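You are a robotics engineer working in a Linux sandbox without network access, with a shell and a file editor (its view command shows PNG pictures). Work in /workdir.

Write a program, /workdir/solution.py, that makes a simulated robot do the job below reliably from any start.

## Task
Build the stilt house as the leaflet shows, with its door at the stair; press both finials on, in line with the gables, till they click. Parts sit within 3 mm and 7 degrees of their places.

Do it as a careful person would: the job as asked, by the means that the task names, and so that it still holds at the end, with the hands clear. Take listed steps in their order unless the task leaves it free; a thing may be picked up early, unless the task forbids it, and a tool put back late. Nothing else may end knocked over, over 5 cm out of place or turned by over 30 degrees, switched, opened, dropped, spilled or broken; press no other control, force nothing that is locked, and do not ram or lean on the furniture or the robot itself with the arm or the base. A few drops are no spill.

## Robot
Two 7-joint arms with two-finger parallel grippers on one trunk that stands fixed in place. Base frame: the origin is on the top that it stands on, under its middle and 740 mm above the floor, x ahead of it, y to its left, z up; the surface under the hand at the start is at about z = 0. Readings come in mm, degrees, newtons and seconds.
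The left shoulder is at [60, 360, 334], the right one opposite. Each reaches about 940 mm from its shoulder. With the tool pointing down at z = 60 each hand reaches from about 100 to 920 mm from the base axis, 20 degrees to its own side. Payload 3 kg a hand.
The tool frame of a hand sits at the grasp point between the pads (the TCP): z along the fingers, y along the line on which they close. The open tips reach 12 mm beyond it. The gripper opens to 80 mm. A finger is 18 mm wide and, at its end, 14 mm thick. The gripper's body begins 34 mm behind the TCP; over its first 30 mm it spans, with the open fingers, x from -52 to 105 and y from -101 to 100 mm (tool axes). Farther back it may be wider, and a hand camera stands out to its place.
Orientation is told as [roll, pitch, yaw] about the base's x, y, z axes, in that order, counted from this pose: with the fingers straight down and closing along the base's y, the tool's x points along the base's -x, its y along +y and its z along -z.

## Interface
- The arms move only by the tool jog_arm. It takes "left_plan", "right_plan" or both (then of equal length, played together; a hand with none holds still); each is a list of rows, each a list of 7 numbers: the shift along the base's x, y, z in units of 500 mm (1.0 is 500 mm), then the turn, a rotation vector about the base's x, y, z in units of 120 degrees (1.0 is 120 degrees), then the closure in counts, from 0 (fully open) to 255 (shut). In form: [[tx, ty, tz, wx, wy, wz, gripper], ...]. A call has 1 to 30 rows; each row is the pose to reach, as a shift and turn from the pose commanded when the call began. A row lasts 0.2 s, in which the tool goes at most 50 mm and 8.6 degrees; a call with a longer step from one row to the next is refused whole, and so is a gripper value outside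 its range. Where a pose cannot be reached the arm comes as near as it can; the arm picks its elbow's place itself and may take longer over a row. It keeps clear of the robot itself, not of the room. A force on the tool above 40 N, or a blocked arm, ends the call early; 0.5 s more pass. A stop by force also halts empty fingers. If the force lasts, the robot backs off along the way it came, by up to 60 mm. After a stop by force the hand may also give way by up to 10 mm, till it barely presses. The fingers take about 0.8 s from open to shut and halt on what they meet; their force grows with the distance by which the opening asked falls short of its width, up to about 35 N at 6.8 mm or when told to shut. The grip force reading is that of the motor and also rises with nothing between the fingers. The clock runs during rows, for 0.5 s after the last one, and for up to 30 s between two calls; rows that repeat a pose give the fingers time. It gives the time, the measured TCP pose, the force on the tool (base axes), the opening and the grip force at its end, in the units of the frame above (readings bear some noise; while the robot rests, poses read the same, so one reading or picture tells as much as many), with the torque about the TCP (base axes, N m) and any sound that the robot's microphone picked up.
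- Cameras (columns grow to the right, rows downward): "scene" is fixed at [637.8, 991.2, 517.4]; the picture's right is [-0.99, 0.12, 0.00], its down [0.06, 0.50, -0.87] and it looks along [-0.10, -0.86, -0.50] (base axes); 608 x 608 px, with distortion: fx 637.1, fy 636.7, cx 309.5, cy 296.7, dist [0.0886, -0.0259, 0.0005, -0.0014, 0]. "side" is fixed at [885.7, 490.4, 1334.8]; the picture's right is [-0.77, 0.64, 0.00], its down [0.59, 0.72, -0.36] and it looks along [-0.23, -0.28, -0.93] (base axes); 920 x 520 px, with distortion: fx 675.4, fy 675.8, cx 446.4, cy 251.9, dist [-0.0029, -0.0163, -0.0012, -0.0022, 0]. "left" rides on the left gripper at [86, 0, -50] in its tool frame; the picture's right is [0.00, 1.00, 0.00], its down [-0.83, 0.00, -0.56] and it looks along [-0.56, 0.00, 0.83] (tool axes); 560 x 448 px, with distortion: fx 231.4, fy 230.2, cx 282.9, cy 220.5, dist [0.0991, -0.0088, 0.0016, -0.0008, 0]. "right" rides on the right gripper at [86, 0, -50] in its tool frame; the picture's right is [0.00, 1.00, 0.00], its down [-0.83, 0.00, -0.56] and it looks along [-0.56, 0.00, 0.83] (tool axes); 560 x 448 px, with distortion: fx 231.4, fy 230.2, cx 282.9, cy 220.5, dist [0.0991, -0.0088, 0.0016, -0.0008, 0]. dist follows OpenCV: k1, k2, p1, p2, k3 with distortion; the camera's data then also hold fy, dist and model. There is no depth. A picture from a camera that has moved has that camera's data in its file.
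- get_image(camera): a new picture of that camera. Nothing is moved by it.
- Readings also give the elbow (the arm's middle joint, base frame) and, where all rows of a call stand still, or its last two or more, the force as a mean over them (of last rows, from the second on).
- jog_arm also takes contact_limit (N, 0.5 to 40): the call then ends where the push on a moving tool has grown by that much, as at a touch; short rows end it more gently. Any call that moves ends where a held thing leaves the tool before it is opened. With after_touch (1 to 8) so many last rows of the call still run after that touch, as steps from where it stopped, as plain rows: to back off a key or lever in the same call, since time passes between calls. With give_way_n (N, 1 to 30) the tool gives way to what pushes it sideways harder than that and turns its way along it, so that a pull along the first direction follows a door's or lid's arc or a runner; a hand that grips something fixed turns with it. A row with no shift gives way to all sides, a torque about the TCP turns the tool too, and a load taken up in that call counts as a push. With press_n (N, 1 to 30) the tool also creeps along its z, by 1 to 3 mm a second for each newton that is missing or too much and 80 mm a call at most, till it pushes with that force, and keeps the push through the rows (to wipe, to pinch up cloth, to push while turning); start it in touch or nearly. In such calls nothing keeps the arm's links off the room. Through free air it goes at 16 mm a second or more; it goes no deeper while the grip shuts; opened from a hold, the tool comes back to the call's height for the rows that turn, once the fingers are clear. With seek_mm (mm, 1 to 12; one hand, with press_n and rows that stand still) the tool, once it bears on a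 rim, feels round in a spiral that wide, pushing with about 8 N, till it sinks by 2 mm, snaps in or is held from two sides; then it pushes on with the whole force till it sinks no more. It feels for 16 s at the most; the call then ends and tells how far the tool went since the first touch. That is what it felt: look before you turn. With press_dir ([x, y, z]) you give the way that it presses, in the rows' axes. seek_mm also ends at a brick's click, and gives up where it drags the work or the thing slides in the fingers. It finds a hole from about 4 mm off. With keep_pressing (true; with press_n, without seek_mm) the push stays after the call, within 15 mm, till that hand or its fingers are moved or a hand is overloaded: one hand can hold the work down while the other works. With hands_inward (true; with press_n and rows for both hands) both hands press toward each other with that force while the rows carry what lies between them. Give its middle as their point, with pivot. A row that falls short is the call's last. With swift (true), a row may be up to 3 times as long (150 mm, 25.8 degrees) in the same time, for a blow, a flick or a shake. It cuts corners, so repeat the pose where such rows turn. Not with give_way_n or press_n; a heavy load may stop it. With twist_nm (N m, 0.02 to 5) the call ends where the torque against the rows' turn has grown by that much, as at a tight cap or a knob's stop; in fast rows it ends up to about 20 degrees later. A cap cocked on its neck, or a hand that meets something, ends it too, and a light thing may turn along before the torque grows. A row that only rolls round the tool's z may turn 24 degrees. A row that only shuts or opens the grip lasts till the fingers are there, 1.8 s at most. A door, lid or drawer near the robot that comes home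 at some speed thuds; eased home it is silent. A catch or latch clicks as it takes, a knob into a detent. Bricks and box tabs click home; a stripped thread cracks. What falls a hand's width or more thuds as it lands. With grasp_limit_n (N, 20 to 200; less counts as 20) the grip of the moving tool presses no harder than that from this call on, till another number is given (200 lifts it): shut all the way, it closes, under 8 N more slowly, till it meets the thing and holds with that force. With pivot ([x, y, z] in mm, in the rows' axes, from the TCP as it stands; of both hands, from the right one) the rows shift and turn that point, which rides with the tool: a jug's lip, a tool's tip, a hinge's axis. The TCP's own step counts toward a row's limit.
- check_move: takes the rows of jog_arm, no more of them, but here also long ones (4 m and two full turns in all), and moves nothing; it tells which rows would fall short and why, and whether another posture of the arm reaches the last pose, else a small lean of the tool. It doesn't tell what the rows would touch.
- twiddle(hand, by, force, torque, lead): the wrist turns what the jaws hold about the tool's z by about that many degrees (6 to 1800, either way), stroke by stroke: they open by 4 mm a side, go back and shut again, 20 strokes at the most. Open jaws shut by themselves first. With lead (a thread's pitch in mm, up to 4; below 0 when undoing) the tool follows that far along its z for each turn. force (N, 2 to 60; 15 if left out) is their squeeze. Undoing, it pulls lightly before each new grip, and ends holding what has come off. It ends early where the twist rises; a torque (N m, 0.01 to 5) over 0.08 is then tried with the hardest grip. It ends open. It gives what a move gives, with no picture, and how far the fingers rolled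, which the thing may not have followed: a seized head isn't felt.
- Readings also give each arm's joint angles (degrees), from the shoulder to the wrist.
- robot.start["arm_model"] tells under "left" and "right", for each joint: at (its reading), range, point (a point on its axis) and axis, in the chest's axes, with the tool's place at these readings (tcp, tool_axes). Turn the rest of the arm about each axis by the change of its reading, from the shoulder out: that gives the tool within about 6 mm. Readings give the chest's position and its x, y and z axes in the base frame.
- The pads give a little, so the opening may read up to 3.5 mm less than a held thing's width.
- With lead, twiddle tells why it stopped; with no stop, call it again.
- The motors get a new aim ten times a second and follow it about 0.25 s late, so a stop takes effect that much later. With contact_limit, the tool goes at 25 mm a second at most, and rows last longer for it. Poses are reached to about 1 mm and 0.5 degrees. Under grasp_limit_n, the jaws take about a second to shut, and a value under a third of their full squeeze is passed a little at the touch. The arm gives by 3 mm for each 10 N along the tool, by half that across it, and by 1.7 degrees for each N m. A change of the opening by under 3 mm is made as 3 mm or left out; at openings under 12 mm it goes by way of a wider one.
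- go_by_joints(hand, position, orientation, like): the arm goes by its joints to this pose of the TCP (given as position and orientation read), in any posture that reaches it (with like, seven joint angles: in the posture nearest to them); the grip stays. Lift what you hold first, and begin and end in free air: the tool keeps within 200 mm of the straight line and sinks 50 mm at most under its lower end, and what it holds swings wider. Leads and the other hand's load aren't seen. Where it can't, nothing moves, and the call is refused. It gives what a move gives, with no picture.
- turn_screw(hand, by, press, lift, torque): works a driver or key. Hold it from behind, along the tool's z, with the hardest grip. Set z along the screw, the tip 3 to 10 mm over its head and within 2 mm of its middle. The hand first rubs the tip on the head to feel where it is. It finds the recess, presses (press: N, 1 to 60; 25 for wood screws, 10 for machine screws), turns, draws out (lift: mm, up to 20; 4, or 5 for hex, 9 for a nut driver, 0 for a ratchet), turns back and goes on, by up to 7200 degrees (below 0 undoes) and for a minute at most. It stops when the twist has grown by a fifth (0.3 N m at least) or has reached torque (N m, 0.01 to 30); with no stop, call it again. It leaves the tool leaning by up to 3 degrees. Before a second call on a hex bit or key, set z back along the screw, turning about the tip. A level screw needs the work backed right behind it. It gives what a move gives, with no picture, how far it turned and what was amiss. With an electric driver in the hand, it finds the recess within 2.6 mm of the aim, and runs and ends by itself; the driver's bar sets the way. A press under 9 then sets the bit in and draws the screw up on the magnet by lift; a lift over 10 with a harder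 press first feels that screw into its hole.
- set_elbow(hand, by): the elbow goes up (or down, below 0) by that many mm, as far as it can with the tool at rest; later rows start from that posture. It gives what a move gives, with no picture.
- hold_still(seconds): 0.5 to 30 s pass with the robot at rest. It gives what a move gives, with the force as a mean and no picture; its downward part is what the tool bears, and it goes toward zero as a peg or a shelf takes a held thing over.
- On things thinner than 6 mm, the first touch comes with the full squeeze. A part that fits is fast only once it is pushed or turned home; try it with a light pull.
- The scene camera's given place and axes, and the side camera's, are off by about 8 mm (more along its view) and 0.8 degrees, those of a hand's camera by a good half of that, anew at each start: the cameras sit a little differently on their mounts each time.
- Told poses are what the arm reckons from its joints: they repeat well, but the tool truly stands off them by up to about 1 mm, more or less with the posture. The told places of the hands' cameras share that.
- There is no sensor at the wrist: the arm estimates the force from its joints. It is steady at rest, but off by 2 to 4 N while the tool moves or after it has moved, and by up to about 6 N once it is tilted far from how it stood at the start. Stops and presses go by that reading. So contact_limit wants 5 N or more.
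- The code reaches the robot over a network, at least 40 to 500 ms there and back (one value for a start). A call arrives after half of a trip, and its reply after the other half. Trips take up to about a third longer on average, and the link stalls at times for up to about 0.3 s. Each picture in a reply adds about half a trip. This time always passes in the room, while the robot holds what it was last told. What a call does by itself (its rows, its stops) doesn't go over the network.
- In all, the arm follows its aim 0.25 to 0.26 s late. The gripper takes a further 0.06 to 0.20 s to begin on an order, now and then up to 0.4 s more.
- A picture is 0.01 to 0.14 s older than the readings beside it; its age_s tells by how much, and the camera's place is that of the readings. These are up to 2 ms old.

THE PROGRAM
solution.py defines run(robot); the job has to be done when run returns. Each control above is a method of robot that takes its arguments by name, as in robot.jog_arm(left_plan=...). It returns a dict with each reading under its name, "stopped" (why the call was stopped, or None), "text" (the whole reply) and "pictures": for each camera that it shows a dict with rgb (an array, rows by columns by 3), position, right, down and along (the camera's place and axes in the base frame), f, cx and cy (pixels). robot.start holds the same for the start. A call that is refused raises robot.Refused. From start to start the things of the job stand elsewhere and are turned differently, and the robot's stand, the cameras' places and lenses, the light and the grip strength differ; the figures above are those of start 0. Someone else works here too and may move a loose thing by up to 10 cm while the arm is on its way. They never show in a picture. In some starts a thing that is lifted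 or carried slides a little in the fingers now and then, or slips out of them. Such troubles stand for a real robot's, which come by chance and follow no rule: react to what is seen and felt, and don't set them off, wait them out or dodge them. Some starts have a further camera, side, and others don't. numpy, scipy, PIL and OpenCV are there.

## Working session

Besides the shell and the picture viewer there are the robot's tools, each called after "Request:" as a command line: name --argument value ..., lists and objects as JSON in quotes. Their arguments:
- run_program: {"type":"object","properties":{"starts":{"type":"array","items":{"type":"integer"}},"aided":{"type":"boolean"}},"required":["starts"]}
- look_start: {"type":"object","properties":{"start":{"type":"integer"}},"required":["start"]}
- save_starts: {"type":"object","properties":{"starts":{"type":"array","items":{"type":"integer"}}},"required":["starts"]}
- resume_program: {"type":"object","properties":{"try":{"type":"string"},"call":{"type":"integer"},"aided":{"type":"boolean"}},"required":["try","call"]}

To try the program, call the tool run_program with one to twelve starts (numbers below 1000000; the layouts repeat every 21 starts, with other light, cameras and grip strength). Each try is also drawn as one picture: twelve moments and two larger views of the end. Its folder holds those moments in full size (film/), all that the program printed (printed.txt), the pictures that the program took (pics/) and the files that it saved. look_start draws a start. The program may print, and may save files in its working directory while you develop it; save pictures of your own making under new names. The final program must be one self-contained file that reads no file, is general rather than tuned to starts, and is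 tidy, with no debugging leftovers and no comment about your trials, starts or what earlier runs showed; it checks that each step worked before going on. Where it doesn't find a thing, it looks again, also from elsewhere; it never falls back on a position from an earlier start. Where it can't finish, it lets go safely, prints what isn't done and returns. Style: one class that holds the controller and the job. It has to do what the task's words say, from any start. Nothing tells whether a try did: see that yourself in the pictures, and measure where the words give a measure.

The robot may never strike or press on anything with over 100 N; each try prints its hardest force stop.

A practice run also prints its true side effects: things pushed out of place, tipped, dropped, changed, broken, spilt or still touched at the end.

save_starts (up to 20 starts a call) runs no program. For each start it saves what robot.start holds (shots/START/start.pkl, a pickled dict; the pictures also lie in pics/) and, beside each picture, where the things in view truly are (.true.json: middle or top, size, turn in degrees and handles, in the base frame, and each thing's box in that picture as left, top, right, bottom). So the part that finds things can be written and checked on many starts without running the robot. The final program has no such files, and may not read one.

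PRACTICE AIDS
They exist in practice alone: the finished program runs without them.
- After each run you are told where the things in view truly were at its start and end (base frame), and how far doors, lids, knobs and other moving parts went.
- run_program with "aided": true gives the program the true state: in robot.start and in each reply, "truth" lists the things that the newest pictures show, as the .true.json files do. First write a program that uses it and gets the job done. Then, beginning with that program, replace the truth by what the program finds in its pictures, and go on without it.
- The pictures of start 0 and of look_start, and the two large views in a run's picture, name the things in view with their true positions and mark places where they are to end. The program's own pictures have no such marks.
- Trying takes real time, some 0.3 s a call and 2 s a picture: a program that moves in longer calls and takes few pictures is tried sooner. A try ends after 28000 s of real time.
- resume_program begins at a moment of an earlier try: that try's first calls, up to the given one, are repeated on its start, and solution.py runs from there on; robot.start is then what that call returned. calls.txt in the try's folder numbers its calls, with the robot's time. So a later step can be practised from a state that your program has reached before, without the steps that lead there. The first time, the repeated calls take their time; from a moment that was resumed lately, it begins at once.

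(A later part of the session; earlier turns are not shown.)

```bash
cd /workdir/dev; cat /workdir/src/p3_arm.py | sed -n 1,124p; cat off.py | head -60
```

```text
    # ------------------------------------------------------------------ the arms

    def make_arm(self, hand):
        start = self.robot.start
        model = start["arm_model"][hand]
        chest = self.pose(start["chest position"])
        chest[:3, :3] = np.transpose(start["chest axes"])
        home = self.pose(model["tcp"])
        home[:3, :3] = Rotation.from_matrix(np.transpose(model["tool_axes"])).as_matrix()
        return Record(name=hand, at=np.array(model["at"]), limits=np.array(model["range"]),
                      points=self.carry(chest, np.array(model["point"])), home=chest @ home,
                      axes=self.unit(np.array(model["axis"]) @ chest[:3, :3].T),
                      eye=np.eye(4), sightings=[], bias=np.zeros(3), white=None,
                      vain=[], view=None, closure=0, load=None, grasp=None, width=0)

    def note_readings(self, reply):
        for hand, arm in self.arms.items():
            arm.told = self.pose(reply[f"{hand}_position"])
            arm.told[:3, :3] = Rotation.from_euler(
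                "xyz", reply[f"{hand}_orientation"], degrees=True).as_matrix()
            arm.told = arm.told @ self.TOOL_DOWN
            arm.tool = self.moved(arm.told, arm.bias)
            arm.joints = np.array(reply[f"{hand}_joint angles"], float)
            arm.opening = reply[f"{hand}_gripper_width"]
            arm.force = np.array(reply[f"{hand}_wrist_force"], float)
            if arm.load:
                arm.load.pose = arm.tool @ arm.grasp

    def other(self, arm):
        return self.arms["left" if arm.name == "right" else "right"]

    @staticmethod
    def chain(arm, joints):
        """The tool's pose, and a point and the axis of each joint, at these angles."""
        turns = Rotation.from_rotvec(arm.axes * np.radians(joints - arm.at)[:, None]).as_matrix()
        link, points, axes = np.eye(4), np.empty((7, 3)), np.empty((7, 3))
        for k, turn in enumerate(turns):
            points[k] = link[:3, :3] @ arm.points[k] + link[:3, 3]
            axes[k] = link[:3, :3] @ arm.axes[k]
            link[:3, :3] = link[:3, :3] @ turn
            link[:3, 3] = points[k] - link[:3, :3] @ arm.points[k]
        return link @ arm.home, points, axes

    def solve(self, arm, goal, joints, rounds=8):
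        """Joint angles near the given ones that reach a pose, or None."""
        low, high = arm.limits[:, 0] + 2, arm.limits[:, 1] - 2
        for _ in range(rounds):
            tool, points, axes = self.chain(arm, joints)
            shift, turn = self.difference(tool, goal)
            if norm(shift) < 1 and norm(turn) < 0.5:
                return joints
            error = np.concatenate([shift / 300, np.radians(turn)])
            error *= min(1, 0.5 / norm(error))
            rates = np.hstack([np.cross(axes, tool[:3, 3] - points) / 300, axes]).T
            for _ in range(2):
                step = np.degrees(rates.T @ np.linalg.solve(rates @ rates.T + 1e-3 * np.eye(6),
                                                            error))
                stuck = ((joints <= low) & (step < 0)) | ((joints >= high) & (step > 0))
                if not stuck.any():
                    break
                rates[:, stuck] = 0
            joints = np.clip(joints + step, low, high)
        return None

    def posture_for(self, arm, goal):
        """Joint angles for a pose, found from the plain posture that faces it."""
        x, y, _ = goal[:3, 3] - 200 * goal[:3, 2] - arm.points[0]
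        joints = np.array([np.degrees(np.arctan2(y, x)) * arm.axes[0, 2], 10, 0, 125, 0, 45, 0])
        tool, _, axes = self.chain(arm, joints)
        twist = self.twist(tool, goal) * np.sign(axes[6, 2])
        middle = arm.limits[6].mean()
        joints[6] = np.clip((twist - middle + 180) % 360 - 180 + middle, *arm.limits[6])
        return self.solve(arm, goal, joints, rounds=25)

    @staticmethod
    def twist(start, end):
        """The part about the vertical of the turn between two poses."""
        turn = end[..., :2, :3] @ start[:2, :3].T
        return np.degrees(np.arctan2(turn[..., 1, 0] - turn[..., 0, 1], turn[..., 0, 0] + turn[..., 1, 1]))

    def link_balls(self, arm):
        """Rows of middle and radius that enclose the arm from its elbow to its flange."""
        tool, points, axes = self.chain(arm, arm.joints)
        elbow, wrist, flange = points[3], points[4], points[6]
        back = axes[4] * np.sign(axes[4] @ (elbow - wrist))
        balls = [(*points[2], 72), (*elbow, 75), (*wrist, 56)]
        balls += [(*(wrist + back * length), 60) for length in (90, 170, 250, 330)]
        balls += [(*(wrist + back * length + axes[5] * side), 52)
                  for length in (0, 80) for side in (-70, 70)]
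        balls += [(*(flange - tool[:3, 2] * length), 52) for length in (50, 105, 145)]
        return np.array(balls)

    def foot_balls(self):
        """Rows of middle and radius that enclose the columns under both shoulders."""
        return np.array([(x + ahead, y, z, radius) for x, y, _ in
                         (arm.points[0] for arm in self.arms.values())
                         for ahead, z, radius in ((-25, 20, 105), (0, 110, 70), (0, 190, 68),
                                                  (0, 260, 75), (0, 335, 125))])

    def arm_balls(self, arm):
        """Rows of middle and radius that enclose the arm with its hand and its load."""
        hand = np.array([(0, -70, -70, 52), (0, 0, -70, 58), (0, 70, -70, 52), (0, 0, -130, 90),
                         (85, 0, -55, 30), (0, -35, -10, 38), (0, 35, -10, 38)], float)
        if arm.load:
            hand = np.vstack([hand, [*self.carry(arm.grasp, arm.load.shape.middle),
                                     arm.load.shape.radius]])
        hand[:, :3] = self.carry(arm.tool, hand[:, :3])
        return np.vstack([self.link_balls(arm), hand])

    @staticmethod
    def hand_boxes(opening):
        """The hand in its tool frame as boxes by two corners; the first four are the fingers."""
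        half = opening / 2
        return np.array([[(-9.5, half, -10), (9.5, half + 15, 12)],
                         [(-9.5, -half - 15, -10), (9.5, -half, 12)],
                         [(-11, half, -36), (11, half + 26, -10)],
                         [(-11, -half - 26, -36), (11, -half, -10)],
                         [(-21, -102, -52), (21, 102, -34)],
                         [(-32, -104, -105), (32, 104, -52)],
                         [(-53, -18, -88), (-27, 18, -37)],
                         [(70, -16, -90), (107, 16, -43)],
                         [(30, -8, -100), (75, 8, -65)],
                         [(-47, -100, -155), (47, 100, -100)]], float)

"""offline harness"""
import sys,glob,pickle,time,numpy as np,cv2
sys.path.insert(0,'/workdir/dev')
from mos import mosaic
from types import SimpleNamespace as NS
from numpy.linalg import inv,norm
np.set_printoptions(precision=2,suppress=True,linewidth=200)
def build():
    src=''.join(open(f).read() for f in sorted(glob.glob(__import__('os').environ.get('SRC','/workdir/src')+'/p*.py')))
    open('/tmp/sol_off.py','w').write(src)
    g={'__name__':'sol'}; exec(compile(src,'/tmp/sol_off.py','exec'),g); return g['StiltHouseBuilder']
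B=build()
KIND={'garden board':'board','house floor':'floor','tiled stair':'stair','model jar':'jar','house roof':'roof','crossed finial':'finial'}
def true_thing(b,t):
    k=KIND.get(t['name'],t['name']); c=np.array(t['centre'],float); T=b.spun(t['yaw'])
    if k=='finial': T=T@b.pose(turn=(0,90,0))
    if k=='leaflet': T=T@b.spun(-90)
    sh=b.shapes[k]; T[:3,3]=c-T[:3,:3]@sh.middle
    if k in('board','floor','stair','jar','roof','leaflet'): T[2,3]=0
    return b.make_thing(k,T)
def setarms(b,l):
    for h,a in b.arms.items():
        for k,v in l['arms'][h].items(): setattr(a,k,v)
        a.tool=b.moved(a.told,a.bias)
def survey(f):
    d=pickle.load(open(f,'rb')); b=B(NS(start=d['start'])); V=[]; th={}
    for l in d['log']:
        setarms(b,l); v=b.make_view(b.arms[l['hand']],l['pic']); v.tag=l['tag']; V.append(v)
        for t in l['truth']: th[(t['name'],tuple(t['centre']))]=t
    return b,V,[true_thing(b,t) for t in th.values()],list(th.values())
SURV=sorted(glob.glob('/workdir/runs/00[78]*/survey.pkl'))
def draw(b,v,things,scale=1,crop=None,size=300,pad=15,dots=True):
    P=[b.visible_edges(v,t,list(things)+b.without(b.things,things))[1] for t in things]; uv=np.vstack(P+[np.zeros((0,2))])
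    if crop is not None and len(crop):
        q=np.vstack([b.project(v,b.carry(inv(b.camera(v))@t.pose,t.shape.corners)) for t in crop]).clip(0,560)
        c=(q.min(0)+q.max(0))/2; s=size/((q.max(0)-q.min(0)).max()+2*pad); M=np.array([[s,0,size/2-s*c[0]],[0,s,size/2-s*c[1]]]); sz=(size,size)
    else: M=np.array([[scale,0,0],[0,scale,0.]]); sz=(int(560*scale),int(448*scale))
    im=cv2.warpAffine(v.image,M,sz,flags=cv2.INTER_CUBIC).clip(0,255); im=(255*(im/255)**0.8).astype(np.uint8)
    if dots:
        for u in uv@M[:,:2].T+M[:,2]:
            x,y=int(round(u[0])),int(round(u[1]))
            if 0<=x<sz[0] and 0<=y<sz[1]: im[y:y+1+(M[0,0]>2),x:x+1+(M[0,0]>2)]=(0,0,255)
    return im
def cal_survey(f):
    b,V,T,raw=survey(f); e=pickle.load(open('/workdir/dev/eyes.pkl','rb'))[f]
    for h,a in b.arms.items(): a.eye=e[h]
    return b,V,T
def ortho(b,v,T,xr,yr,s=2,grid=20):
    xs=np.arange(xr[0],xr[1],1/s); ys=np.arange(yr[1],yr[0],-1/s); X,Y=np.meshgrid(xs,ys)
    uv=b.project(v,b.carry(inv(b.camera(v))@T,np.stack([X,Y,0*X],-1))).astype(np.float32)
    im=cv2.remap(v.image,uv,None,cv2.INTER_CUBIC).clip(0,255).astype(np.uint8)
    if grid:
        for x in range(int(np.ceil(xr[0]/grid)*grid),xr[1],grid):
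            for y in range(int(np.ceil(yr[0]/grid)*grid),yr[1],grid):
                cv2.circle(im,(int((x-xr[0])*s),int((yr[1]-y)*s)),1 if (x%100 or y%100) else 3,(0,0,255) if x and y else (255,0,255),-1)
    return im
def err(b,t,T):
    sym={'stilt':4,'floor':2,'roof':2,'gable':2,'window wall':2,'door wall':2,'finial':2,'jar':36}.get(t.kind,1); best=None
    for o in T:
        if o.kind==t.kind:
```

```bash
cd /workdir/dev; python calls.py 021_start81 290 306; cat > /tmp/t2.py <<'E'
import sys; sys.path.insert(0,'/workdir/dev')
from rp import *
b=from_cp('/workdir/runs/021_start81/cp_302.pkl')
a=b.arms['left']; t=a.load; seat=b.seats[10]
print(a.tool,a.joints,b.arms['right'].tool[:3,3])
acc=b.way_in(t,b.home(seat))
g=acc.top; print(acc.rise,g.tool,g.joints, 'board',b.board.pose[:3,3])
e=b.changed(a,tool=g.tool,joints=g.joints)
print('gap',b.gap(e),b.gap_to_things(e,b.standing()),b.gap_between(e,b.other(a)),b.gap(a))
for nm,end in (('from',a),('to',e)):
    print(nm,[int(bool(b.leg(end,c,b.gap))) for c in b.porches(end)])
print(b.route(a,g))
print(a.limits.T)
E
python /tmp/t2.py
```

```text
290 img left
291 jog_ l 1  t457 [485.2 386.8  82.5] [  0.  20. 149.] F [-0.9 -0.2 -0.1] w51.9 g0  
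292 jog_ l 5 {'contact_limit': 9} t459 [486.1 386.6  42.5] [ -0.  20. 150.] F [-0.8 -1.  -0.2] w51.9 g0  
293 jog_ l 1  t460 [485.9 386.9  42.4] [  0.  20. 150.] F [-0.7 -0.1 -1.2] w31.7 g26  
294 jog_ l 6  t462 [486.3 386.5  82.4] [  0.  20. 150.] F [-2.8 -0.5 -1.8] w31.7 g26  
295 jog_ l 18  t467 [525.3 212.7 239.8] [   0.    0. -148.] F [ 0.  -2.8 -2.7] w31.7 g26  
296 jog_ r 6  t469 [ 527.4 -315.8  216.9] [  0. -24.  48.] F [ 0.3 -0.8 -0.9] w20.9 g0  
297 go_b r 0  t470 [ 527.3 -315.8  216.8] [  0. -24.  49.] F [ 0.4  1.1 -1.7] w20.9 g0  
298 jog_ r 9  t473 [ 478.5 -441.   320.2] [-0.  0. -0.] F [-0.7  0.  -0.1] w20.9 g0  
299 jog_ l 3  t474 [524.8 213.1 239.9] [   0.    0. -149.] F [-0.3 -3.3 -2.2] w31.7 g26  
300 jog_ l 3  t477 [524.8 213.1 239.9] [   0.    0. -149.] F [-0.2 -3.2 -2.1] w31.7 g26  
301 jog_ r 2  t478 [ 479.8 -441.4  320.2] [-0.  0.  0.] F [ 0.6 -0.7 -1.4] w20.9 g0  
302 jog_ l 3  t479 [524.8 213.2 239.9] [   0.    0. -149.] F [-0.2 -3.3 -2. ] w31.7 g26  
303 jog_ l 3  t481 [525.3 212.9 240.3] [   0.    0. -149.] F [-1.6 -1.5 -1.5] w31.7 g26  
304 jog_ r 2  t482 [ 479.  -440.9  319.9] [ 0.  0. -0.] F [-0.7 -0.8 -0.7] w20.9 g0  
305 jog_ r 2  t485 [ 479.  -440.8  320. ] [ 0. -0. -0.] F [ 0.2 -0.5 -0.4] w20.9 g0  
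306 jog_ r 2  t487 [ 479.9 -441.6  320.3] [-0.  0. -0.] F [-1.3 -0.8  0.6] w20.9 g0  
[[  0.85   0.52   0.   524.66]
 [  0.52  -0.85  -0.   213.09]
 [  0.     0.    -1.   239.79]
 [  0.     0.     0.     1.  ]] [ -98.6    6.9  116.3  136.9   -8.5   46.4 -124.9] [ 480.58 -440.28  320.17]
140 [[ -0.06   1.    -0.02 489.12]
 [  0.94   0.06   0.34  17.71]
 [  0.34   0.    -0.94 194.86]
 [  0.     0.     0.     1.  ]] [ 46.45  17.58  -4.02 114.68 -14.34  62.99 -35.93] board [486.88  65.15  -0.06]
gap 14.058522926962087 14.058522926962087 202.2304444416976 25.0
from [1, 1, 1, 1, 1, 1, 1, 1, 1, 1, 1, 1]
to [1, 1, 1, 1, 1, 1, 1, 1, 1, 1, 1, 1]
[[namespace(name='left', at=array([  6.48,   3.01,   3.52, 124.83,  -0.27,  52.11,  10.13]), limits=array([[-164.,  164.],
       [ -99.,   99.],
       [-164.,  164.],
       [   6.,  174.],
       [-164.,  164.],
       [ -33.,  179.],
       [-209.,  119.]]), points=array([[ 60.1, 359.9, 334. ],
       [ 60.1, 359.9, 334. ],
       [ 76.6, 358. , 649.6],
       [157.7, 343.7, 645.3],
       [506.1, 281.7, 474.9],
       [506.1, 281.7, 474.9],
       [592.9, 266.2, 368. ]]), home=array([[ -1. ,   0. ,   0. , 593. ],
       [  0. ,   1. ,   0. , 266.2],
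       [ -0. ,   0. ,  -1. , 268. ],
       [  0. ,   0. ,   0. ,   1. ]]), axes=array([[ 0.  ,  0.  , -1.  ],
       [ 0.11,  0.99,  0.  ],
       [-0.05,  0.01, -1.  ],
       [ 0.17,  0.98, -0.  ],
       [-0.78,  0.14,  0.61],
       [ 0.18,  0.98,  0.  ],
       [-0.  , -0.  ,  1.  ]]), eye=array([[ 1.  ,  0.  ,  0.01,  0.9 ],
       [-0.  ,  1.  ,  0.01,  2.64],
       [-0.01, -0.01,  1.  , 10.87],
       [ 0.  ,  0.  ,  0.  ,  1.  ]]), sightings=[(array([[ -0.94,   0.  ,  -0.33, 541.1 ],
       [  0.  ,   1.  ,  -0.  , 429.8 ],
       [  0.33,  -0.  ,  -0.94, 311.6 ],
       [  0.  ,   0.  ,   0.  ,   1.  ]]), array([[ -0.  ,   0.96,   0.26, 476.4 ],
       [  1.  ,   0.  ,  -0.  , 430.4 ],
       [ -0.  ,   0.26,  -0.96, 387.1 ],
       [  0.  ,   0.  ,   0.  ,   1.  ]])), (array([[ -0.31,   0.94,  -0.14, 596.3 ],
       [  0.86,   0.34,   0.38, 460.6 ],
       [  0.41,   0.  ,  -0.91, 314.2 ],
       [  0.  ,   0.  ,   0.  ,   1.  ]]), array([[  0.94,   0.33,   0.06, 576.  ],
       [  0.34,  -0.93,  -0.17, 516.  ],
       [  0.  ,   0.18,  -0.98, 394.9 ],
       [  0.  ,   0.  ,   0.  ,   1.  ]])), (array([[  0.  ,   1.  ,  -0.  , 519.7 ],
       [  0.97,  -0.  ,   0.24, 271.6 ],
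       [  0.24,  -0.  ,  -0.97, 325.4 ],
       [  0.  ,   0.  ,   0.  ,   1.  ]]), array([[  1.  ,   0.  ,   0.  , 519.9 ],
       [  0.  ,  -0.94,  -0.35, 344.1 ],
       [ -0.  ,   0.35,  -0.94, 394.6 ],
       [  0.  ,   0.  ,   0.  ,   1.  ]])), (array([[  0.98,   0.17,   0.1 , 434.4 ],
       [  0.17,  -0.99,   0.01, 449.3 ],
       [  0.1 ,   0.  ,  -0.99, 312.2 ],
       [  0.  ,   0.  ,   0.  ,   1.  ]]), array([[  0.17,  -0.87,  -0.47, 513.5 ],
       [ -0.99,  -0.15,  -0.08, 463.9 ],
       [  0.  ,   0.47,  -0.88, 371.2 ],
       [  0.  ,   0.  ,   0.  ,   1.  ]])), (array([[  0.94,   0.34,   0.07, 450.6 ],
       [  0.34,  -0.94,   0.02, 172.9 ],
       [  0.07,   0.  ,  -1.  , 358.5 ],
       [  0.  ,   0.  ,   0.  ,   1.  ]]), array([[  0.34,  -0.81,  -0.47, 528.1 ],
       [ -0.94,  -0.29,  -0.17, 201.3 ],
       [  0.  ,   0.5 ,  -0.86, 414.4 ],
       [  0.  ,   0.  ,   0.  ,   1.  ]])), (array([[  0.89,   0.34,   0.3 , 484.8 ],
       [  0.32,  -0.94,   0.11,  65.1 ],
       [  0.32,   0.  ,  -0.95, 166.5 ],
       [  0.  ,   0.  ,   0.  ,   1.  ]]), array([[  0.34,  -0.91,  -0.25, 545.9 ],
       [ -0.94,  -0.33,  -0.09,  88.2 ],
       [  0.01,   0.26,  -0.96, 241.4 ],
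       [  0.  ,   0.  ,   0.  ,   1.  ]])), (array([[ -0.17,   0.99,   0.  , 479.7 ],
       [  0.98,   0.17,  -0.02, 115.3 ],
       [ -0.02,  -0.  ,  -1.  , 158.7 ],
       [  0.  ,   0.  ,   0.  ,   1.  ]]), array([[  0.99,   0.14,   0.1 , 464.7 ],
       [  0.17,  -0.8 ,  -0.57, 201.8 ],
       [ -0.  ,   0.58,  -0.82, 207.3 ],
       [  0.  ,   0.  ,   0.  ,   1.  ]])), (array([[ -0.97,  -0.  ,  -0.24, 476.7 ],
       [ -0.  ,   1.  ,  -0.  ,  66.  ],
       [  0.24,  -0.  ,  -0.97, 165.4 ],
       [  0.  ,   0.  ,   0.  ,   1.  ]]), array([[ -0.01,   0.94,   0.35, 405.3 ],
       [  1.  ,   0.01,  -0.  ,  66.4 ],
       [ -0.  ,   0.35,  -0.94, 235.2 ],
       [  0.  ,   0.  ,   0.  ,   1.  ]])), (array([[  0.62,   0.51,  -0.6 , 569.3 ],
       [  0.36,  -0.86,  -0.35, 181.5 ],
       [ -0.7 ,  -0.  ,  -0.72, 136.1 ],
       [  0.  ,   0.  ,   0.  ,   1.  ]]), array([[  0.51,  -0.17,  -0.85, 652.6 ],
       [ -0.86,  -0.1 ,  -0.49, 231.  ],
       [ -0.  ,   0.98,  -0.2 , 111.8 ],
       [  0.  ,   0.  ,   0.  ,   1.  ]])), (array([[  0.62,   0.51,  -0.6 , 569.3 ],
       [  0.36,  -0.86,  -0.35, 181.5 ],
       [ -0.7 ,  -0.  ,  -0.72, 136.1 ],
       [  0.  ,   0.  ,   0.  ,   1.  ]]), array([[  0.51,  -0.17,  -0.85, 652.6 ],
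       [ -0.86,  -0.1 ,  -0.49, 230.9 ],
       [ -0.  ,   0.98,  -0.2 , 111.9 ],
       [  0.  ,   0.  ,   0.  ,   1.  ]]))], bias=array([-0.14, -0.11, -0.11]), white=array([1.06, 1.  , 0.91], dtype=float32), vain=[array([[ -0.06,   1.  ,  -0.02, 489.12],
       [  0.94,   0.06,   0.34,  17.71],
       [  0.34,   0.  ,  -0.94, 194.86],
       [  0.  ,   0.  ,   0.  ,   1.  ]])], view=namespace(arm=namespace(...), told=array([[  0.  ,   0.83,   0.56, 454.2 ],
       [  1.  ,   0.  ,  -0.  , 191.6 ],
       [ -0.  ,   0.56,  -0.83, 381.5 ],
       [  0.  ,   0.  ,   0.  ,   1.  ]]), tool=array([[ -1. ,   0. ,   0. , 540.3],
       [  0. ,   1. ,   0. , 191. ],
       [  0. ,   0. ,  -1. , 331.5],
       [  0. ,   0. ,   0. ,   1. ]]), offset=array([[1., 0., 0., 0.],
       [0., 1., 0., 0.],
       [0., 0., 1., 0.],
       [0., 0., 0., 1.]]), play=0.0, maps=None, image=array([[[149.82, 142.46, 116.43],
        [149.49, 142.68, 118.51],
        [147.74, 140.19, 117.23],
        ...,
        [159.73, 161.05, 152.54],
        [162.11, 161.28, 154.09],
        [166.22, 163.08, 155.91]],

       [[142.6 , 136.49, 111.65],
        [142.34, 136.73, 112.82],
        [143.92, 137.07, 114.11],
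        ...,
        [160.8 , 161.67, 154.18],
        [161.9 , 161.71, 154.59],
        [166.92, 164.64, 157.11]],

       [[139.55, 132.82, 109.17],
        [139.88, 133.58, 110.86],
        [139.6 , 132.42, 111.13],
        ...,
        [164.13, 165.01, 156.31],
        [162.5 , 163.11, 156.  ],
        [165.1 , 164.4 , 158.02]],

       ...,

       [[103.24, 106.11, 101.64],
        [101.98, 105.56, 101.67],
        [100.59, 105.08, 100.4 ],
        ...,
        [101.94, 105.99, 100.39],
        [103.48, 106.5 , 102.39],
        [103.08, 105.98, 102.68]],

       [[101.62, 102.59,  99.34],
        [100.87, 103.21,  99.99],
        [ 99.24, 103.92,  99.32],
        ...,
        [100.05, 103.85,  99.16],
        [102.54, 104.32, 101.62],
        [101.1 , 104.34, 101.4 ]],

       [[ 99.14, 101.43,  97.98],
        [ 99.86, 102.21,  99.7 ],
        [ 98.43, 102.94,  99.73],
        ...,
        [100.71, 104.41,  99.84],
        [103.21, 104.76, 101.64],
        [102.05, 104.79, 101.21]]], shape=(448, 560, 3), dtype=float32), focus=array([231.4, 230.2]), lens=array([ 0.1 , -0.01,  0.  , -0.  ,  0.  ]), centre=array([282.9, 220.5]), balls=array([[  54.45,  397.46,  647.75,   72.  ],
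       [ 132.97,  372.66,  652.15,   75.  ],
       [ 444.15,  248.98,  446.88,   56.  ],
       [ 384.41,  275.28,  508.85,   60.  ],
       [ 331.31,  298.67,  563.93,   60.  ],
       [ 278.22,  322.05,  619.01,   60.  ],
       [ 225.12,  345.43,  674.09,   60.  ],
       [ -46.3 , -341.34,  630.96,   72.  ],
       [  29.79, -356.06,  659.18,   75.  ],
       [ 393.11, -424.94,  526.94,   56.  ],
       [ 317.94, -410.79,  574.37,   60.  ],
       [ 251.13, -398.22,  616.53,   60.  ],
       [ 184.31, -385.64,  658.69,   60.  ],
       [ 117.49, -373.07,  700.85,   60.  ],
       [ 380.26, -493.75,  527.08,   52.  ],
       [ 405.96, -356.13,  526.8 ,   52.  ],
       [ 313.44, -481.17,  569.24,   52.  ],
       [ 339.15, -343.55,  568.96,   52.  ],
       [ 479.58, -441.23,  470.  ,   52.  ],
       [ 479.6 , -441.12,  525.  ,   52.  ],
       [ 479.62, -441.04,  565.  ,   52.  ],
       [  35.1 ,  359.9 ,   20.  ,  105.  ],
       [  60.1 ,  359.9 ,  110.  ,   70.  ],
       [  60.1 ,  359.9 ,  190.  ,   68.  ],
       [  60.1 ,  359.9 ,  260.  ,   75.  ],
       [  60.1 ,  359.9 ,  335.  ,  125.  ],
       [  35.1 , -360.1 ,   20.  ,  105.  ],
       [  60.1 , -360.1 ,  110.  ,   70.  ],
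       [  60.1 , -360.1 ,  190.  ,   68.  ],
       [  60.1 , -360.1 ,  260.  ,   75.  ],
       [  60.1 , -360.1 ,  335.  ,  125.  ]]), hands=[(array([[ -1. ,   0. ,   0. , 540.3],
       [  0. ,   1. ,   0. , 191. ],
       [  0. ,   0. ,  -1. , 331.5],
       [  0. ,   0. ,   0. ,   1. ]]), [array([[  1.  ,   0.  ,   0.  ,  -9.5 ],
       [  0.  ,   1.  ,   0.  , -30.85],
       [  0.  ,   0.  ,   1.  , -12.  ],
       [ -1.  ,  -0.  ,  -0.  ,  -9.5 ],
       [ -0.  ,  -1.  ,  -0.  ,  15.85],
       [ -0.  ,  -0.  ,  -1.  , -10.  ]]), array([[  1.  ,   0.  ,   0.  ,  -9.5 ],
       [  0.  ,   1.  ,   0.  ,  15.85],
       [  0.  ,   0.  ,   1.  , -12.  ],
       [ -1.  ,  -0.  ,  -0.  ,  -9.5 ],
       [ -0.  ,  -1.  ,  -0.  , -30.85],
       [ -0.  ,  -0.  ,  -1.  , -10.  ]]), array([[  1.  ,   0.  ,   0.  , -11.  ],
       [  0.  ,   1.  ,   0.  , -41.85],
       [  0.  ,   0.  ,   1.  ,  10.  ],
       [ -1.  ,  -0.  ,  -0.  , -11.  ],
       [ -0.  ,  -1.  ,  -0.  ,  15.85],
       [ -0.  ,  -0.  ,  -1.  , -36.  ]]), array([[  1.  ,   0.  ,   0.  , -11.  ],
       [  0.  ,   1.  ,   0.  ,  15.85],
       [  0.  ,   0.  ,   1.  ,  10.  ],
       [ -1.  ,  -0.  ,  -0.  , -11.  ],
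       [ -0.  ,  -1.  ,  -0.  , -41.85],
       [ -0.  ,  -0.  ,  -1.  , -36.  ]]), array([[   1.,    0.,    0.,  -21.],
       [   0.,    1.,    0., -102.],
       [   0.,    0.,    1.,   34.],
       [  -1.,   -0.,   -0.,  -21.],
       [  -0.,   -1.,   -0., -102.],
       [  -0.,   -0.,   -1.,  -52.]]), array([[   1.,    0.,    0.,  -32.],
       [   0.,    1.,    0., -104.],
       [   0.,    0.,    1.,   52.],
       [  -1.,   -0.,   -0.,  -32.],
       [  -0.,   -1.,   -0., -104.],
       [  -0.,   -0.,   -1., -105.]]), array([[  1.,   0.,   0.,  27.],
       [  0.,   1.,   0., -18.],
       [  0.,   0.,   1.,  37.],
       [ -1.,  -0.,  -0., -53.],
       [ -0.,  -1.,  -0., -18.],
       [ -0.,  -0.,  -1., -88.]])]), (array([[  -1.  ,   -0.  ,    0.  ,  480.58],
       [  -0.  ,    1.  ,   -0.  , -440.28],
       [   0.  ,   -0.  ,   -1.  ,  320.17],
       [   0.  ,    0.  ,    0.  ,    1.  ]]), [array([[  1.  ,   0.  ,   0.  ,  -9.5 ],
       [  0.  ,   1.  ,   0.  , -25.45],
       [  0.  ,   0.  ,   1.  , -12.  ],
       [ -1.  ,  -0.  ,  -0.  ,  -9.5 ],
       [ -0.  ,  -1.  ,  -0.  ,  10.45],
       [ -0.  ,  -0.  ,  -1.  , -10.  ]]), array([[  1.  ,   0.  ,   0.  ,  -9.5 ],
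       [  0.  ,   1.  ,   0.  ,  10.45],
       [  0.  ,   0.  ,   1.  , -12.  ],
       [ -1.  ,  -0.  ,  -0.  ,  -9.5 ],
       [ -0.  ,  -1.  ,  -0.  , -25.45],
       [ -0.  ,  -0.  ,  -1.  , -10.  ]]), array([[  1.  ,   0.  ,   0.  , -11.  ],
       [  0.  ,   1.  ,   0.  , -36.45],
       [  0.  ,   0.  ,   1.  ,  10.  ],
       [ -1.  ,  -0.  ,  -0.  , -11.  ],
       [ -0.  ,  -1.  ,  -0.  ,  10.45],
       [ -0.  ,  -0.  ,  -1.  , -36.  ]]), array([[  1.  ,   0.  ,   0.  , -11.  ],
       [  0.  ,   1.  ,   0.  ,  10.45],
       [  0.  ,   0.  ,   1.  ,  10.  ],
       [ -1.  ,  -0.  ,  -0.  , -11.  ],
       [ -0.  ,  -1.  ,  -0.  , -36.45],
       [ -0.  ,  -0.  ,  -1.  , -36.  ]]), array([[   1.,    0.,    0.,  -21.],
       [   0.,    1.,    0., -102.],
       [   0.,    0.,    1.,   34.],
       [  -1.,   -0.,   -0.,  -21.],
       [  -0.,   -1.,   -0., -102.],
       [  -0.,   -0.,   -1.,  -52.]]), array([[   1.,    0.,    0.,  -32.],
       [   0.,    1.,    0., -104.],
       [   0.,    0.,    1.,   52.],
       [  -1.,   -0.,   -0.,  -32.],
       [  -0.,   -1.,   -0., -104.],
       [  -0.,   -0.,   -1., -105.]]), array([[  1.,   0.,   0.,  27.],
       [  0.,   1.,   0., -18.],
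       [  0.,   0.,   1.,  37.],
       [ -1.,  -0.,  -0., -53.],
       [ -0.,  -1.,  -0., -18.],
       [ -0.,  -0.,  -1., -88.]]), array([[   1.,    0.,    0., -107.],
       [   0.,    1.,    0.,  -16.],
       [   0.,    0.,    1.,   43.],
       [  -1.,   -0.,   -0.,   70.],
       [  -0.,   -1.,   -0.,  -16.],
       [  -0.,   -0.,   -1.,  -90.]]), array([[   1.,    0.,    0.,  -75.],
       [   0.,    1.,    0.,   -8.],
       [   0.,    0.,    1.,   65.],
       [  -1.,   -0.,   -0.,   30.],
       [  -0.,   -1.,   -0.,   -8.],
       [  -0.,   -0.,   -1., -100.]]), array([[   1.,    0.,    0.,  -47.],
       [   0.,    1.,    0., -100.],
       [   0.,    0.,    1.,  100.],
       [  -1.,   -0.,   -0.,  -47.],
       [  -0.,   -1.,   -0., -100.],
       [  -0.,   -0.,   -1., -155.]])])]), closure=255, load=namespace(kind='stair', shape=namespace(planes=[array([[ -1. ,   0. ,   0. , -16. ],
       [  0. ,  -1. ,   0. , -27. ],
       [ -0. ,  -0. ,  -1. ,  -0. ],
       [  0. ,   0. ,   1. , -15. ],
       [  0. ,   1. ,   0. ,  16.2],
       [  1. ,   0. ,   0. , -16. ]]), array([[ -1. ,   0. ,   0. , -16. ],
       [  0. ,  -1. ,   0. , -16.2],
       [ -0. ,  -0. ,  -1. ,  -0. ],
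       [  0. ,   0. ,   1. , -25.5],
       [  0. ,   1. ,   0. ,   5.4],
       [  1. ,   0. ,   0. , -16. ]]), array([[ -1. ,   0. ,   0. , -16. ],
       [  0. ,  -1. ,   0. ,  -5.4],
       [ -0. ,  -0. ,  -1. ,   0. ],
       [  0. ,   0. ,   1. , -36. ],
       [  0. ,   1. ,   0. ,  -5.4],
       [  1. ,   0. ,   0. , -16. ]]), array([[ -1. ,   0. ,   0. , -16. ],
< truncated lines 310-9215 >
...16. , -16.2,   0. ],
       [ 16. ,  -5.4,   0. ],
       [-16. ,  -5.4,   0. ],
       [-16. , -16.2,  25.5],
       [ 16. , -16.2,  25.5],
       [ 16. ,  -5.4,  25.5],
       [-16. ,  -5.4,  25.5],
       [-16. ,  -5.4,   0. ],
       [ 16. ,  -5.4,   0. ],
       [ 16. ,   5.4,   0. ],
       [-16. ,   5.4,   0. ],
       [-16. ,  -5.4,  36. ],
       [ 16. ,  -5.4,  36. ],
       [ 16. ,   5.4,  36. ],
       [-16. ,   5.4,  36. ],
       [-16. ,   5.4,   0. ],
       [ 16. ,   5.4,   0. ],
       [ 16. ,  16.2,   0. ],
       [-16. ,  16.2,   0. ],
       [-16. ,   5.4,  46.5],
       [ 16. ,   5.4,  46.5],
       [ 16. ,  16.2,  46.5],
       [-16. ,  16.2,  46.5],
       [-16. ,  16.2,   0. ],
       [ 16. ,  16.2,   0. ],
       [ 16. ,  27. ,   0. ],
       [-16. ,  27. ,   0. ],
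       [-16. ,  16.2,  57. ],
       [ 16. ,  16.2,  57. ],
       [ 16. ,  27. ,  57. ],
       [-16. ,  27. ,  57. ]]), cloud=array([[-16.  ,  16.  ,  16.  , ...,  16.  ,  -8.61,   6.82],
       [-27.  , -27.  , -16.2 , ...,   6.12,  13.13,   2.44],
       [  0.  ,   0.  ,   0.  , ...,  38.  ,   0.  ,   0.  ]], shape=(3, 1782), dtype=float32), step=1.5, middle=array([ 0. ,  0. , 28.5]), half=array([16. , 27. , 28.5]), radius=np.float64(42.39398542246294), grasps=None, twins=[array([[1., 0., 0., 0.],
       [0., 1., 0., 0.],
       [0., 0., 1., 0.],
       [0., 0., 0., 1.]])], colour='grey', pinches=[((0, 8, 36), (1, 0, 0), 32, (0, 6)), ((0, 0, 28), (1, 0, 0), 32, (0, 6)), ((0, 16, 46), (1, 0, 0), 32, (0, 6)), ((0, 0, 10), (0, 1, 0), 54, (10, 16)), ((0, 21.6, 28.5), (0, 0, 1), 57, (0, 10))]), pose=array([[  0.52,   0.8 ,   0.29, 507.68],
       [ -0.86,   0.49,   0.18, 202.56],
       [  0.  ,  -0.34,   0.94, 202.51],
       [  0.  ,   0.  ,   0.  ,   1.  ]]), seat=None, astray=False), grasp=array([[ -0.  ,   0.94,   0.34, -19.98],
       [  1.  ,   0.  ,   0.  ,   0.08],
       [ -0.  ,   0.34,  -0.94,  37.29],
       [  0.  ,   0.  ,   0.  ,   1.  ]]), width=32, told=array([[  0.85,   0.52,   0.  , 524.8 ],
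       [  0.52,  -0.85,  -0.  , 213.2 ],
       [  0.  ,   0.  ,  -1.  , 239.9 ],
       [  0.  ,   0.  ,   0.  ,   1.  ]]), tool=array([[  0.85,   0.52,   0.  , 524.66],
       [  0.52,  -0.85,  -0.  , 213.09],
       [  0.  ,   0.  ,  -1.  , 239.79],
       [  0.  ,   0.  ,   0.  ,   1.  ]]), joints=array([ -98.6,    6.9,  116.3,  136.9,   -8.5,   46.4, -124.9]), opening=31.7, force=array([-0.2, -3.3, -2. ])), told=array([[  0.  ,   0.83,   0.56, 454.2 ],
       [  1.  ,   0.  ,  -0.  , 191.6 ],
       [ -0.  ,   0.56,  -0.83, 381.5 ],
       [  0.  ,   0.  ,   0.  ,   1.  ]]), tool=array([[ -1. ,   0. ,   0. , 540.3],
       [  0. ,   1. ,   0. , 191. ],
       [  0. ,   0. ,  -1. , 331.5],
       [  0. ,   0. ,   0. ,   1. ]]), offset=array([[1., 0., 0., 0.],
       [0., 1., 0., 0.],
       [0., 0., 1., 0.],
       [0., 0., 0., 1.]]), play=0.0, maps=None, image=array([[[149.82, 142.46, 116.43],
        [149.49, 142.68, 118.51],
        [147.74, 140.19, 117.23],
        ...,
        [159.73, 161.05, 152.54],
        [162.11, 161.28, 154.09],
        [166.22, 163.08, 155.91]],

       [[142.6 , 136.49, 111.65],
        [142.34, 136.73, 112.82],
        [143.92, 137.07, 114.11],
        ...,
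        [160.8 , 161.67, 154.18],
        [161.9 , 161.71, 154.59],
        [166.92, 164.64, 157.11]],

       [[139.55, 132.82, 109.17],
        [139.88, 133.58, 110.86],
        [139.6 , 132.42, 111.13],
        ...,
        [164.13, 165.01, 156.31],
        [162.5 , 163.11, 156.  ],
        [165.1 , 164.4 , 158.02]],

       ...,

       [[103.24, 106.11, 101.64],
        [101.98, 105.56, 101.67],
        [100.59, 105.08, 100.4 ],
        ...,
        [101.94, 105.99, 100.39],
        [103.48, 106.5 , 102.39],
        [103.08, 105.98, 102.68]],

       [[101.62, 102.59,  99.34],
        [100.87, 103.21,  99.99],
        [ 99.24, 103.92,  99.32],
        ...,
        [100.05, 103.85,  99.16],
        [102.54, 104.32, 101.62],
        [101.1 , 104.34, 101.4 ]],

       [[ 99.14, 101.43,  97.98],
        [ 99.86, 102.21,  99.7 ],
        [ 98.43, 102.94,  99.73],
        ...,
        [100.71, 104.41,  99.84],
        [103.21, 104.76, 101.64],
        [102.05, 104.79, 101.21]]], shape=(448, 560, 3), dtype=float32), focus=array([231.4, 230.2]), lens=array([ 0.1 , -0.01,  0.  , -0.  ,  0.  ]), centre=array([282.9, 220.5]), balls=array([[  54.45,  397.46,  647.75,   72.  ],
       [ 132.97,  372.66,  652.15,   75.  ],
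       [ 444.15,  248.98,  446.88,   56.  ],
       [ 384.41,  275.28,  508.85,   60.  ],
       [ 331.31,  298.67,  563.93,   60.  ],
       [ 278.22,  322.05,  619.01,   60.  ],
       [ 225.12,  345.43,  674.09,   60.  ],
       [ -46.3 , -341.34,  630.96,   72.  ],
       [  29.79, -356.06,  659.18,   75.  ],
       [ 393.11, -424.94,  526.94,   56.  ],
       [ 317.94, -410.79,  574.37,   60.  ],
       [ 251.13, -398.22,  616.53,   60.  ],
       [ 184.31, -385.64,  658.69,   60.  ],
       [ 117.49, -373.07,  700.85,   60.  ],
       [ 380.26, -493.75,  527.08,   52.  ],
       [ 405.96, -356.13,  526.8 ,   52.  ],
       [ 313.44, -481.17,  569.24,   52.  ],
       [ 339.15, -343.55,  568.96,   52.  ],
       [ 479.58, -441.23,  470.  ,   52.  ],
       [ 479.6 , -441.12,  525.  ,   52.  ],
       [ 479.62, -441.04,  565.  ,   52.  ],
       [  35.1 ,  359.9 ,   20.  ,  105.  ],
       [  60.1 ,  359.9 ,  110.  ,   70.  ],
       [  60.1 ,  359.9 ,  190.  ,   68.  ],
       [  60.1 ,  359.9 ,  260.  ,   75.  ],
       [  60.1 ,  359.9 ,  335.  ,  125.  ],
       [  35.1 , -360.1 ,   20.  ,  105.  ],
       [  60.1 , -360.1 ,  110.  ,   70.  ],
       [  60.1 , -360.1 ,  190.  ,   68.  ],
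       [  60.1 , -360.1 ,  260.  ,   75.  ],
       [  60.1 , -360.1 ,  335.  ,  125.  ]]), hands=[(array([[ -1. ,   0. ,   0. , 540.3],
       [  0. ,   1. ,   0. , 191. ],
       [  0. ,   0. ,  -1. , 331.5],
       [  0. ,   0. ,   0. ,   1. ]]), [array([[  1.  ,   0.  ,   0.  ,  -9.5 ],
       [  0.  ,   1.  ,   0.  , -30.85],
       [  0.  ,   0.  ,   1.  , -12.  ],
       [ -1.  ,  -0.  ,  -0.  ,  -9.5 ],
       [ -0.  ,  -1.  ,  -0.  ,  15.85],
       [ -0.  ,  -0.  ,  -1.  , -10.  ]]), array([[  1.  ,   0.  ,   0.  ,  -9.5 ],
       [  0.  ,   1.  ,   0.  ,  15.85],
       [  0.  ,   0.  ,   1.  , -12.  ],
       [ -1.  ,  -0.  ,  -0.  ,  -9.5 ],
       [ -0.  ,  -1.  ,  -0.  , -30.85],
       [ -0.  ,  -0.  ,  -1.  , -10.  ]]), array([[  1.  ,   0.  ,   0.  , -11.  ],
       [  0.  ,   1.  ,   0.  , -41.85],
       [  0.  ,   0.  ,   1.  ,  10.  ],
       [ -1.  ,  -0.  ,  -0.  , -11.  ],
       [ -0.  ,  -1.  ,  -0.  ,  15.85],
       [ -0.  ,  -0.  ,  -1.  , -36.  ]]), array([[  1.  ,   0.  ,   0.  , -11.  ],
       [  0.  ,   1.  ,   0.  ,  15.85],
       [  0.  ,   0.  ,   1.  ,  10.  ],
       [ -1.  ,  -0.  ,  -0.  , -11.  ],
       [ -0.  ,  -1.  ,  -0.  , -41.85],
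       [ -0.  ,  -0.  ,  -1.  , -36.  ]]), array([[   1.,    0.,    0.,  -21.],
       [   0.,    1.,    0., -102.],
       [   0.,    0.,    1.,   34.],
       [  -1.,   -0.,   -0.,  -21.],
       [  -0.,   -1.,   -0., -102.],
       [  -0.,   -0.,   -1.,  -52.]]), array([[   1.,    0.,    0.,  -32.],
       [   0.,    1.,    0., -104.],
       [   0.,    0.,    1.,   52.],
       [  -1.,   -0.,   -0.,  -32.],
       [  -0.,   -1.,   -0., -104.],
       [  -0.,   -0.,   -1., -105.]]), array([[  1.,   0.,   0.,  27.],
       [  0.,   1.,   0., -18.],
       [  0.,   0.,   1.,  37.],
       [ -1.,  -0.,  -0., -53.],
       [ -0.,  -1.,  -0., -18.],
       [ -0.,  -0.,  -1., -88.]])]), (array([[  -1.  ,   -0.  ,    0.  ,  480.58],
       [  -0.  ,    1.  ,   -0.  , -440.28],
       [   0.  ,   -0.  ,   -1.  ,  320.17],
       [   0.  ,    0.  ,    0.  ,    1.  ]]), [array([[  1.  ,   0.  ,   0.  ,  -9.5 ],
       [  0.  ,   1.  ,   0.  , -25.45],
       [  0.  ,   0.  ,   1.  , -12.  ],
       [ -1.  ,  -0.  ,  -0.  ,  -9.5 ],
       [ -0.  ,  -1.  ,  -0.  ,  10.45],
       [ -0.  ,  -0.  ,  -1.  , -10.  ]]), array([[  1.  ,   0.  ,   0.  ,  -9.5 ],
       [  0.  ,   1.  ,   0.  ,  10.45],
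       [  0.  ,   0.  ,   1.  , -12.  ],
       [ -1.  ,  -0.  ,  -0.  ,  -9.5 ],
       [ -0.  ,  -1.  ,  -0.  , -25.45],
       [ -0.  ,  -0.  ,  -1.  , -10.  ]]), array([[  1.  ,   0.  ,   0.  , -11.  ],
       [  0.  ,   1.  ,   0.  , -36.45],
       [  0.  ,   0.  ,   1.  ,  10.  ],
       [ -1.  ,  -0.  ,  -0.  , -11.  ],
       [ -0.  ,  -1.  ,  -0.  ,  10.45],
       [ -0.  ,  -0.  ,  -1.  , -36.  ]]), array([[  1.  ,   0.  ,   0.  , -11.  ],
       [  0.  ,   1.  ,   0.  ,  10.45],
       [  0.  ,   0.  ,   1.  ,  10.  ],
       [ -1.  ,  -0.  ,  -0.  , -11.  ],
       [ -0.  ,  -1.  ,  -0.  , -36.45],
       [ -0.  ,  -0.  ,  -1.  , -36.  ]]), array([[   1.,    0.,    0.,  -21.],
       [   0.,    1.,    0., -102.],
       [   0.,    0.,    1.,   34.],
       [  -1.,   -0.,   -0.,  -21.],
       [  -0.,   -1.,   -0., -102.],
       [  -0.,   -0.,   -1.,  -52.]]), array([[   1.,    0.,    0.,  -32.],
       [   0.,    1.,    0., -104.],
       [   0.,    0.,    1.,   52.],
       [  -1.,   -0.,   -0.,  -32.],
       [  -0.,   -1.,   -0., -104.],
       [  -0.,   -0.,   -1., -105.]]), array([[  1.,   0.,   0.,  27.],
       [  0.,   1.,   0., -18.],
       [  0.,   0.,   1.,  37.],
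       [ -1.,  -0.,  -0., -53.],
       [ -0.,  -1.,  -0., -18.],
       [ -0.,  -0.,  -1., -88.]]), array([[   1.,    0.,    0., -107.],
       [   0.,    1.,    0.,  -16.],
       [   0.,    0.,    1.,   43.],
       [  -1.,   -0.,   -0.,   70.],
       [  -0.,   -1.,   -0.,  -16.],
       [  -0.,   -0.,   -1.,  -90.]]), array([[   1.,    0.,    0.,  -75.],
       [   0.,    1.,    0.,   -8.],
       [   0.,    0.,    1.,   65.],
       [  -1.,   -0.,   -0.,   30.],
       [  -0.,   -1.,   -0.,   -8.],
       [  -0.,   -0.,   -1., -100.]]), array([[   1.,    0.,    0.,  -47.],
       [   0.,    1.,    0., -100.],
       [   0.,    0.,    1.,  100.],
       [  -1.,   -0.,   -0.,  -47.],
       [  -0.,   -1.,   -0., -100.],
       [  -0.,   -0.,   -1., -155.]])])]), closure=255, load=namespace(kind='stair', shape=namespace(planes=[array([[ -1. ,   0. ,   0. , -16. ],
       [  0. ,  -1. ,   0. , -27. ],
       [ -0. ,  -0. ,  -1. ,  -0. ],
       [  0. ,   0. ,   1. , -15. ],
       [  0. ,   1. ,   0. ,  16.2],
       [  1. ,   0. ,   0. , -16. ]]), array([[ -1. ,   0. ,   0. , -16. ],
       [  0. ,  -1. ,   0. , -16.2],
       [ -0. ,  -0. ,  -1. ,  -0. ],
       [  0. ,   0. ,   1. , -25.5],
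       [  0. ,   1. ,   0. ,   5.4],
       [  1. ,   0. ,   0. , -16. ]]), array([[ -1. ,   0. ,   0. , -16. ],
       [  0. ,  -1. ,   0. ,  -5.4],
       [ -0. ,  -0. ,  -1. ,   0. ],
       [  0. ,   0. ,   1. , -36. ],
       [  0. ,   1. ,   0. ,  -5.4],
       [  1. ,   0. ,   0. , -16. ]]), array([[ -1. ,   0. ,   0. , -16. ],
       [  0. ,  -1. ,   0. ,   5.4],
       [ -0. ,  -0. ,  -1. ,   0. ],
       [  0. ,   0. ,   1. , -46.5],
       [  0. ,   1. ,   0. , -16.2],
       [  1. ,   0. ,   0. , -16. ]]), array([[ -1. ,   0. ,   0. , -16. ],
       [  0. ,  -1. ,   0. ,  16.2],
       [ -0. ,  -0. ,  -1. ,   0. ],
       [  0. ,   0. ,   1. , -57. ],
       [  0. ,   1. ,   0. , -27. ],
       [  1. ,   0. ,   0. , -16. ]])], edges=array([[ -3.05,  -5.4 ,  36.  , ...,   0.  ,   0.  ,   1.  ],
       [ 10.67, -16.2 ,  15.  , ...,   0.  ,   1.  ,   0.  ],
       [-16.  ,  20.06,  57.  , ...,   0.  ,   0.  ,   1.  ],
       ...,
       [-16.  ,  27.  ,  21.75, ...,   0.  ,   1.  ,   0.  ],
       [-16.  ,  27.  ,  36.75, ...,   0.  ,   1.  ,   0.  ],
       [-16.  , -27.  ,   0.75, ...,  -1.  ,   0.  ,   0.  ]], shape=(523, 12)), skin=array([[ 16.  , -24.59,   5.27,   1.  ,   0.  ,   0.  ],
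       [ -6.48,  24.7 ,  57.  ,   0.  ,   0.  ,   1.  ],
       [ 16.  ,  -8.62,  23.56,   1.  ,   0.  ,   0.  ],
       ...,
       [ 16.  ,   6.12,  38.  ,   1.  ,   0.  ,   0.  ],
       [ -8.61,  13.13,   0.  ,  -0.  ,  -0.  ,  -1.  ],
       [  6.82,   2.44,   0.  ,  -0.  ,  -0.  ,  -1.  ]], shape=(1001, 6)), colours=array([1, 1, 1, ..., 1, 1, 1], shape=(1001,)), corners=array([[-16. , -27. ,   0. ],
       [ 16. , -27. ,   0. ],
       [ 16. , -16.2,   0. ],
       [-16. , -16.2,   0. ],
       [-16. , -27. ,  15. ],
       [ 16. , -27. ,  15. ],
       [ 16. , -16.2,  15. ],
       [-16. , -16.2,  15. ],
       [-16. , -16.2,   0. ],
       [ 16. , -16.2,   0. ],
       [ 16. ,  -5.4,   0. ],
       [-16. ,  -5.4,   0. ],
       [-16. , -16.2,  25.5],
       [ 16. , -16.2,  25.5],
       [ 16. ,  -5.4,  25.5],
       [-16. ,  -5.4,  25.5],
       [-16. ,  -5.4,   0. ],
       [ 16. ,  -5.4,   0. ],
       [ 16. ,   5.4,   0. ],
       [-16. ,   5.4,   0. ],
       [-16. ,  -5.4,  36. ],
       [ 16. ,  -5.4,  36. ],
       [ 16. ,   5.4,  36. ],
       [-16. ,   5.4,  36. ],
       [-16. ,   5.4,   0. ],
       [ 16. ,   5.4,   0. ],
       [ 16. ,  16.2,   0. ],
       [-16. ,  16.2,   0. ],
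       [-16. ,   5.4,  46.5],
       [ 16. ,   5.4,  46.5],
       [ 16. ,  16.2,  46.5],
       [-16. ,  16.2,  46.5],
       [-16. ,  16.2,   0. ],
       [ 16. ,  16.2,   0. ],
       [ 16. ,  27. ,   0. ],
       [-16. ,  27. ,   0. ],
       [-16. ,  16.2,  57. ],
       [ 16. ,  16.2,  57. ],
       [ 16. ,  27. ,  57. ],
       [-16. ,  27. ,  57. ]]), cloud=array([[-16.  ,  16.  ,  16.  , ...,  16.  ,  -8.61,   6.82],
       [-27.  , -27.  , -16.2 , ...,   6.12,  13.13,   2.44],
       [  0.  ,   0.  ,   0.  , ...,  38.  ,   0.  ,   0.  ]], shape=(3, 1782), dtype=float32), step=1.5, middle=array([ 0. ,  0. , 28.5]), half=array([16. , 27. , 28.5]), radius=np.float64(42.39398542246294), grasps=None, twins=[array([[1., 0., 0., 0.],
       [0., 1., 0., 0.],
       [0., 0., 1., 0.],
       [0., 0., 0., 1.]])], colour='grey', pinches=[((0, 8, 36), (1, 0, 0), 32, (0, 6)), ((0, 0, 28), (1, 0, 0), 32, (0, 6)), ((0, 16, 46), (1, 0, 0), 32, (0, 6)), ((0, 0, 10), (0, 1, 0), 54, (10, 16)), ((0, 21.6, 28.5), (0, 0, 1), 57, (0, 10))]), pose=array([[  0.52,   0.8 ,   0.29, 507.68],
       [ -0.86,   0.49,   0.18, 202.56],
       [  0.  ,  -0.34,   0.94, 202.51],
       [  0.  ,   0.  ,   0.  ,   1.  ]]), seat=None, astray=False), grasp=array([[ -0.  ,   0.94,   0.34, -19.98],
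       [  1.  ,   0.  ,   0.  ,   0.08],
       [ -0.  ,   0.34,  -0.94,  37.29],
       [  0.  ,   0.  ,   0.  ,   1.  ]]), width=32, told=array([[  0.85,   0.52,   0.  , 524.8 ],
       [  0.52,  -0.85,  -0.  , 213.2 ],
       [  0.  ,   0.  ,  -1.  , 239.9 ],
       [  0.  ,   0.  ,   0.  ,   1.  ]]), tool=array([[ -0.06,   1.  ,  -0.02, 489.12],
       [  0.94,   0.06,   0.34,  17.71],
       [  0.34,   0.  ,  -0.94, 194.86],
       [  0.  ,   0.  ,   0.  ,   1.  ]]), joints=array([ 46.45,  17.58,  -4.02, 114.68, -14.34,  62.99, -35.93]), opening=31.7, force=array([-0.2, -3.3, -2. ]))]]
[[-164.  -99. -164.    6. -164.  -33. -209.]
 [ 164.   99.  164.  174.  164.  179.  119.]]
```

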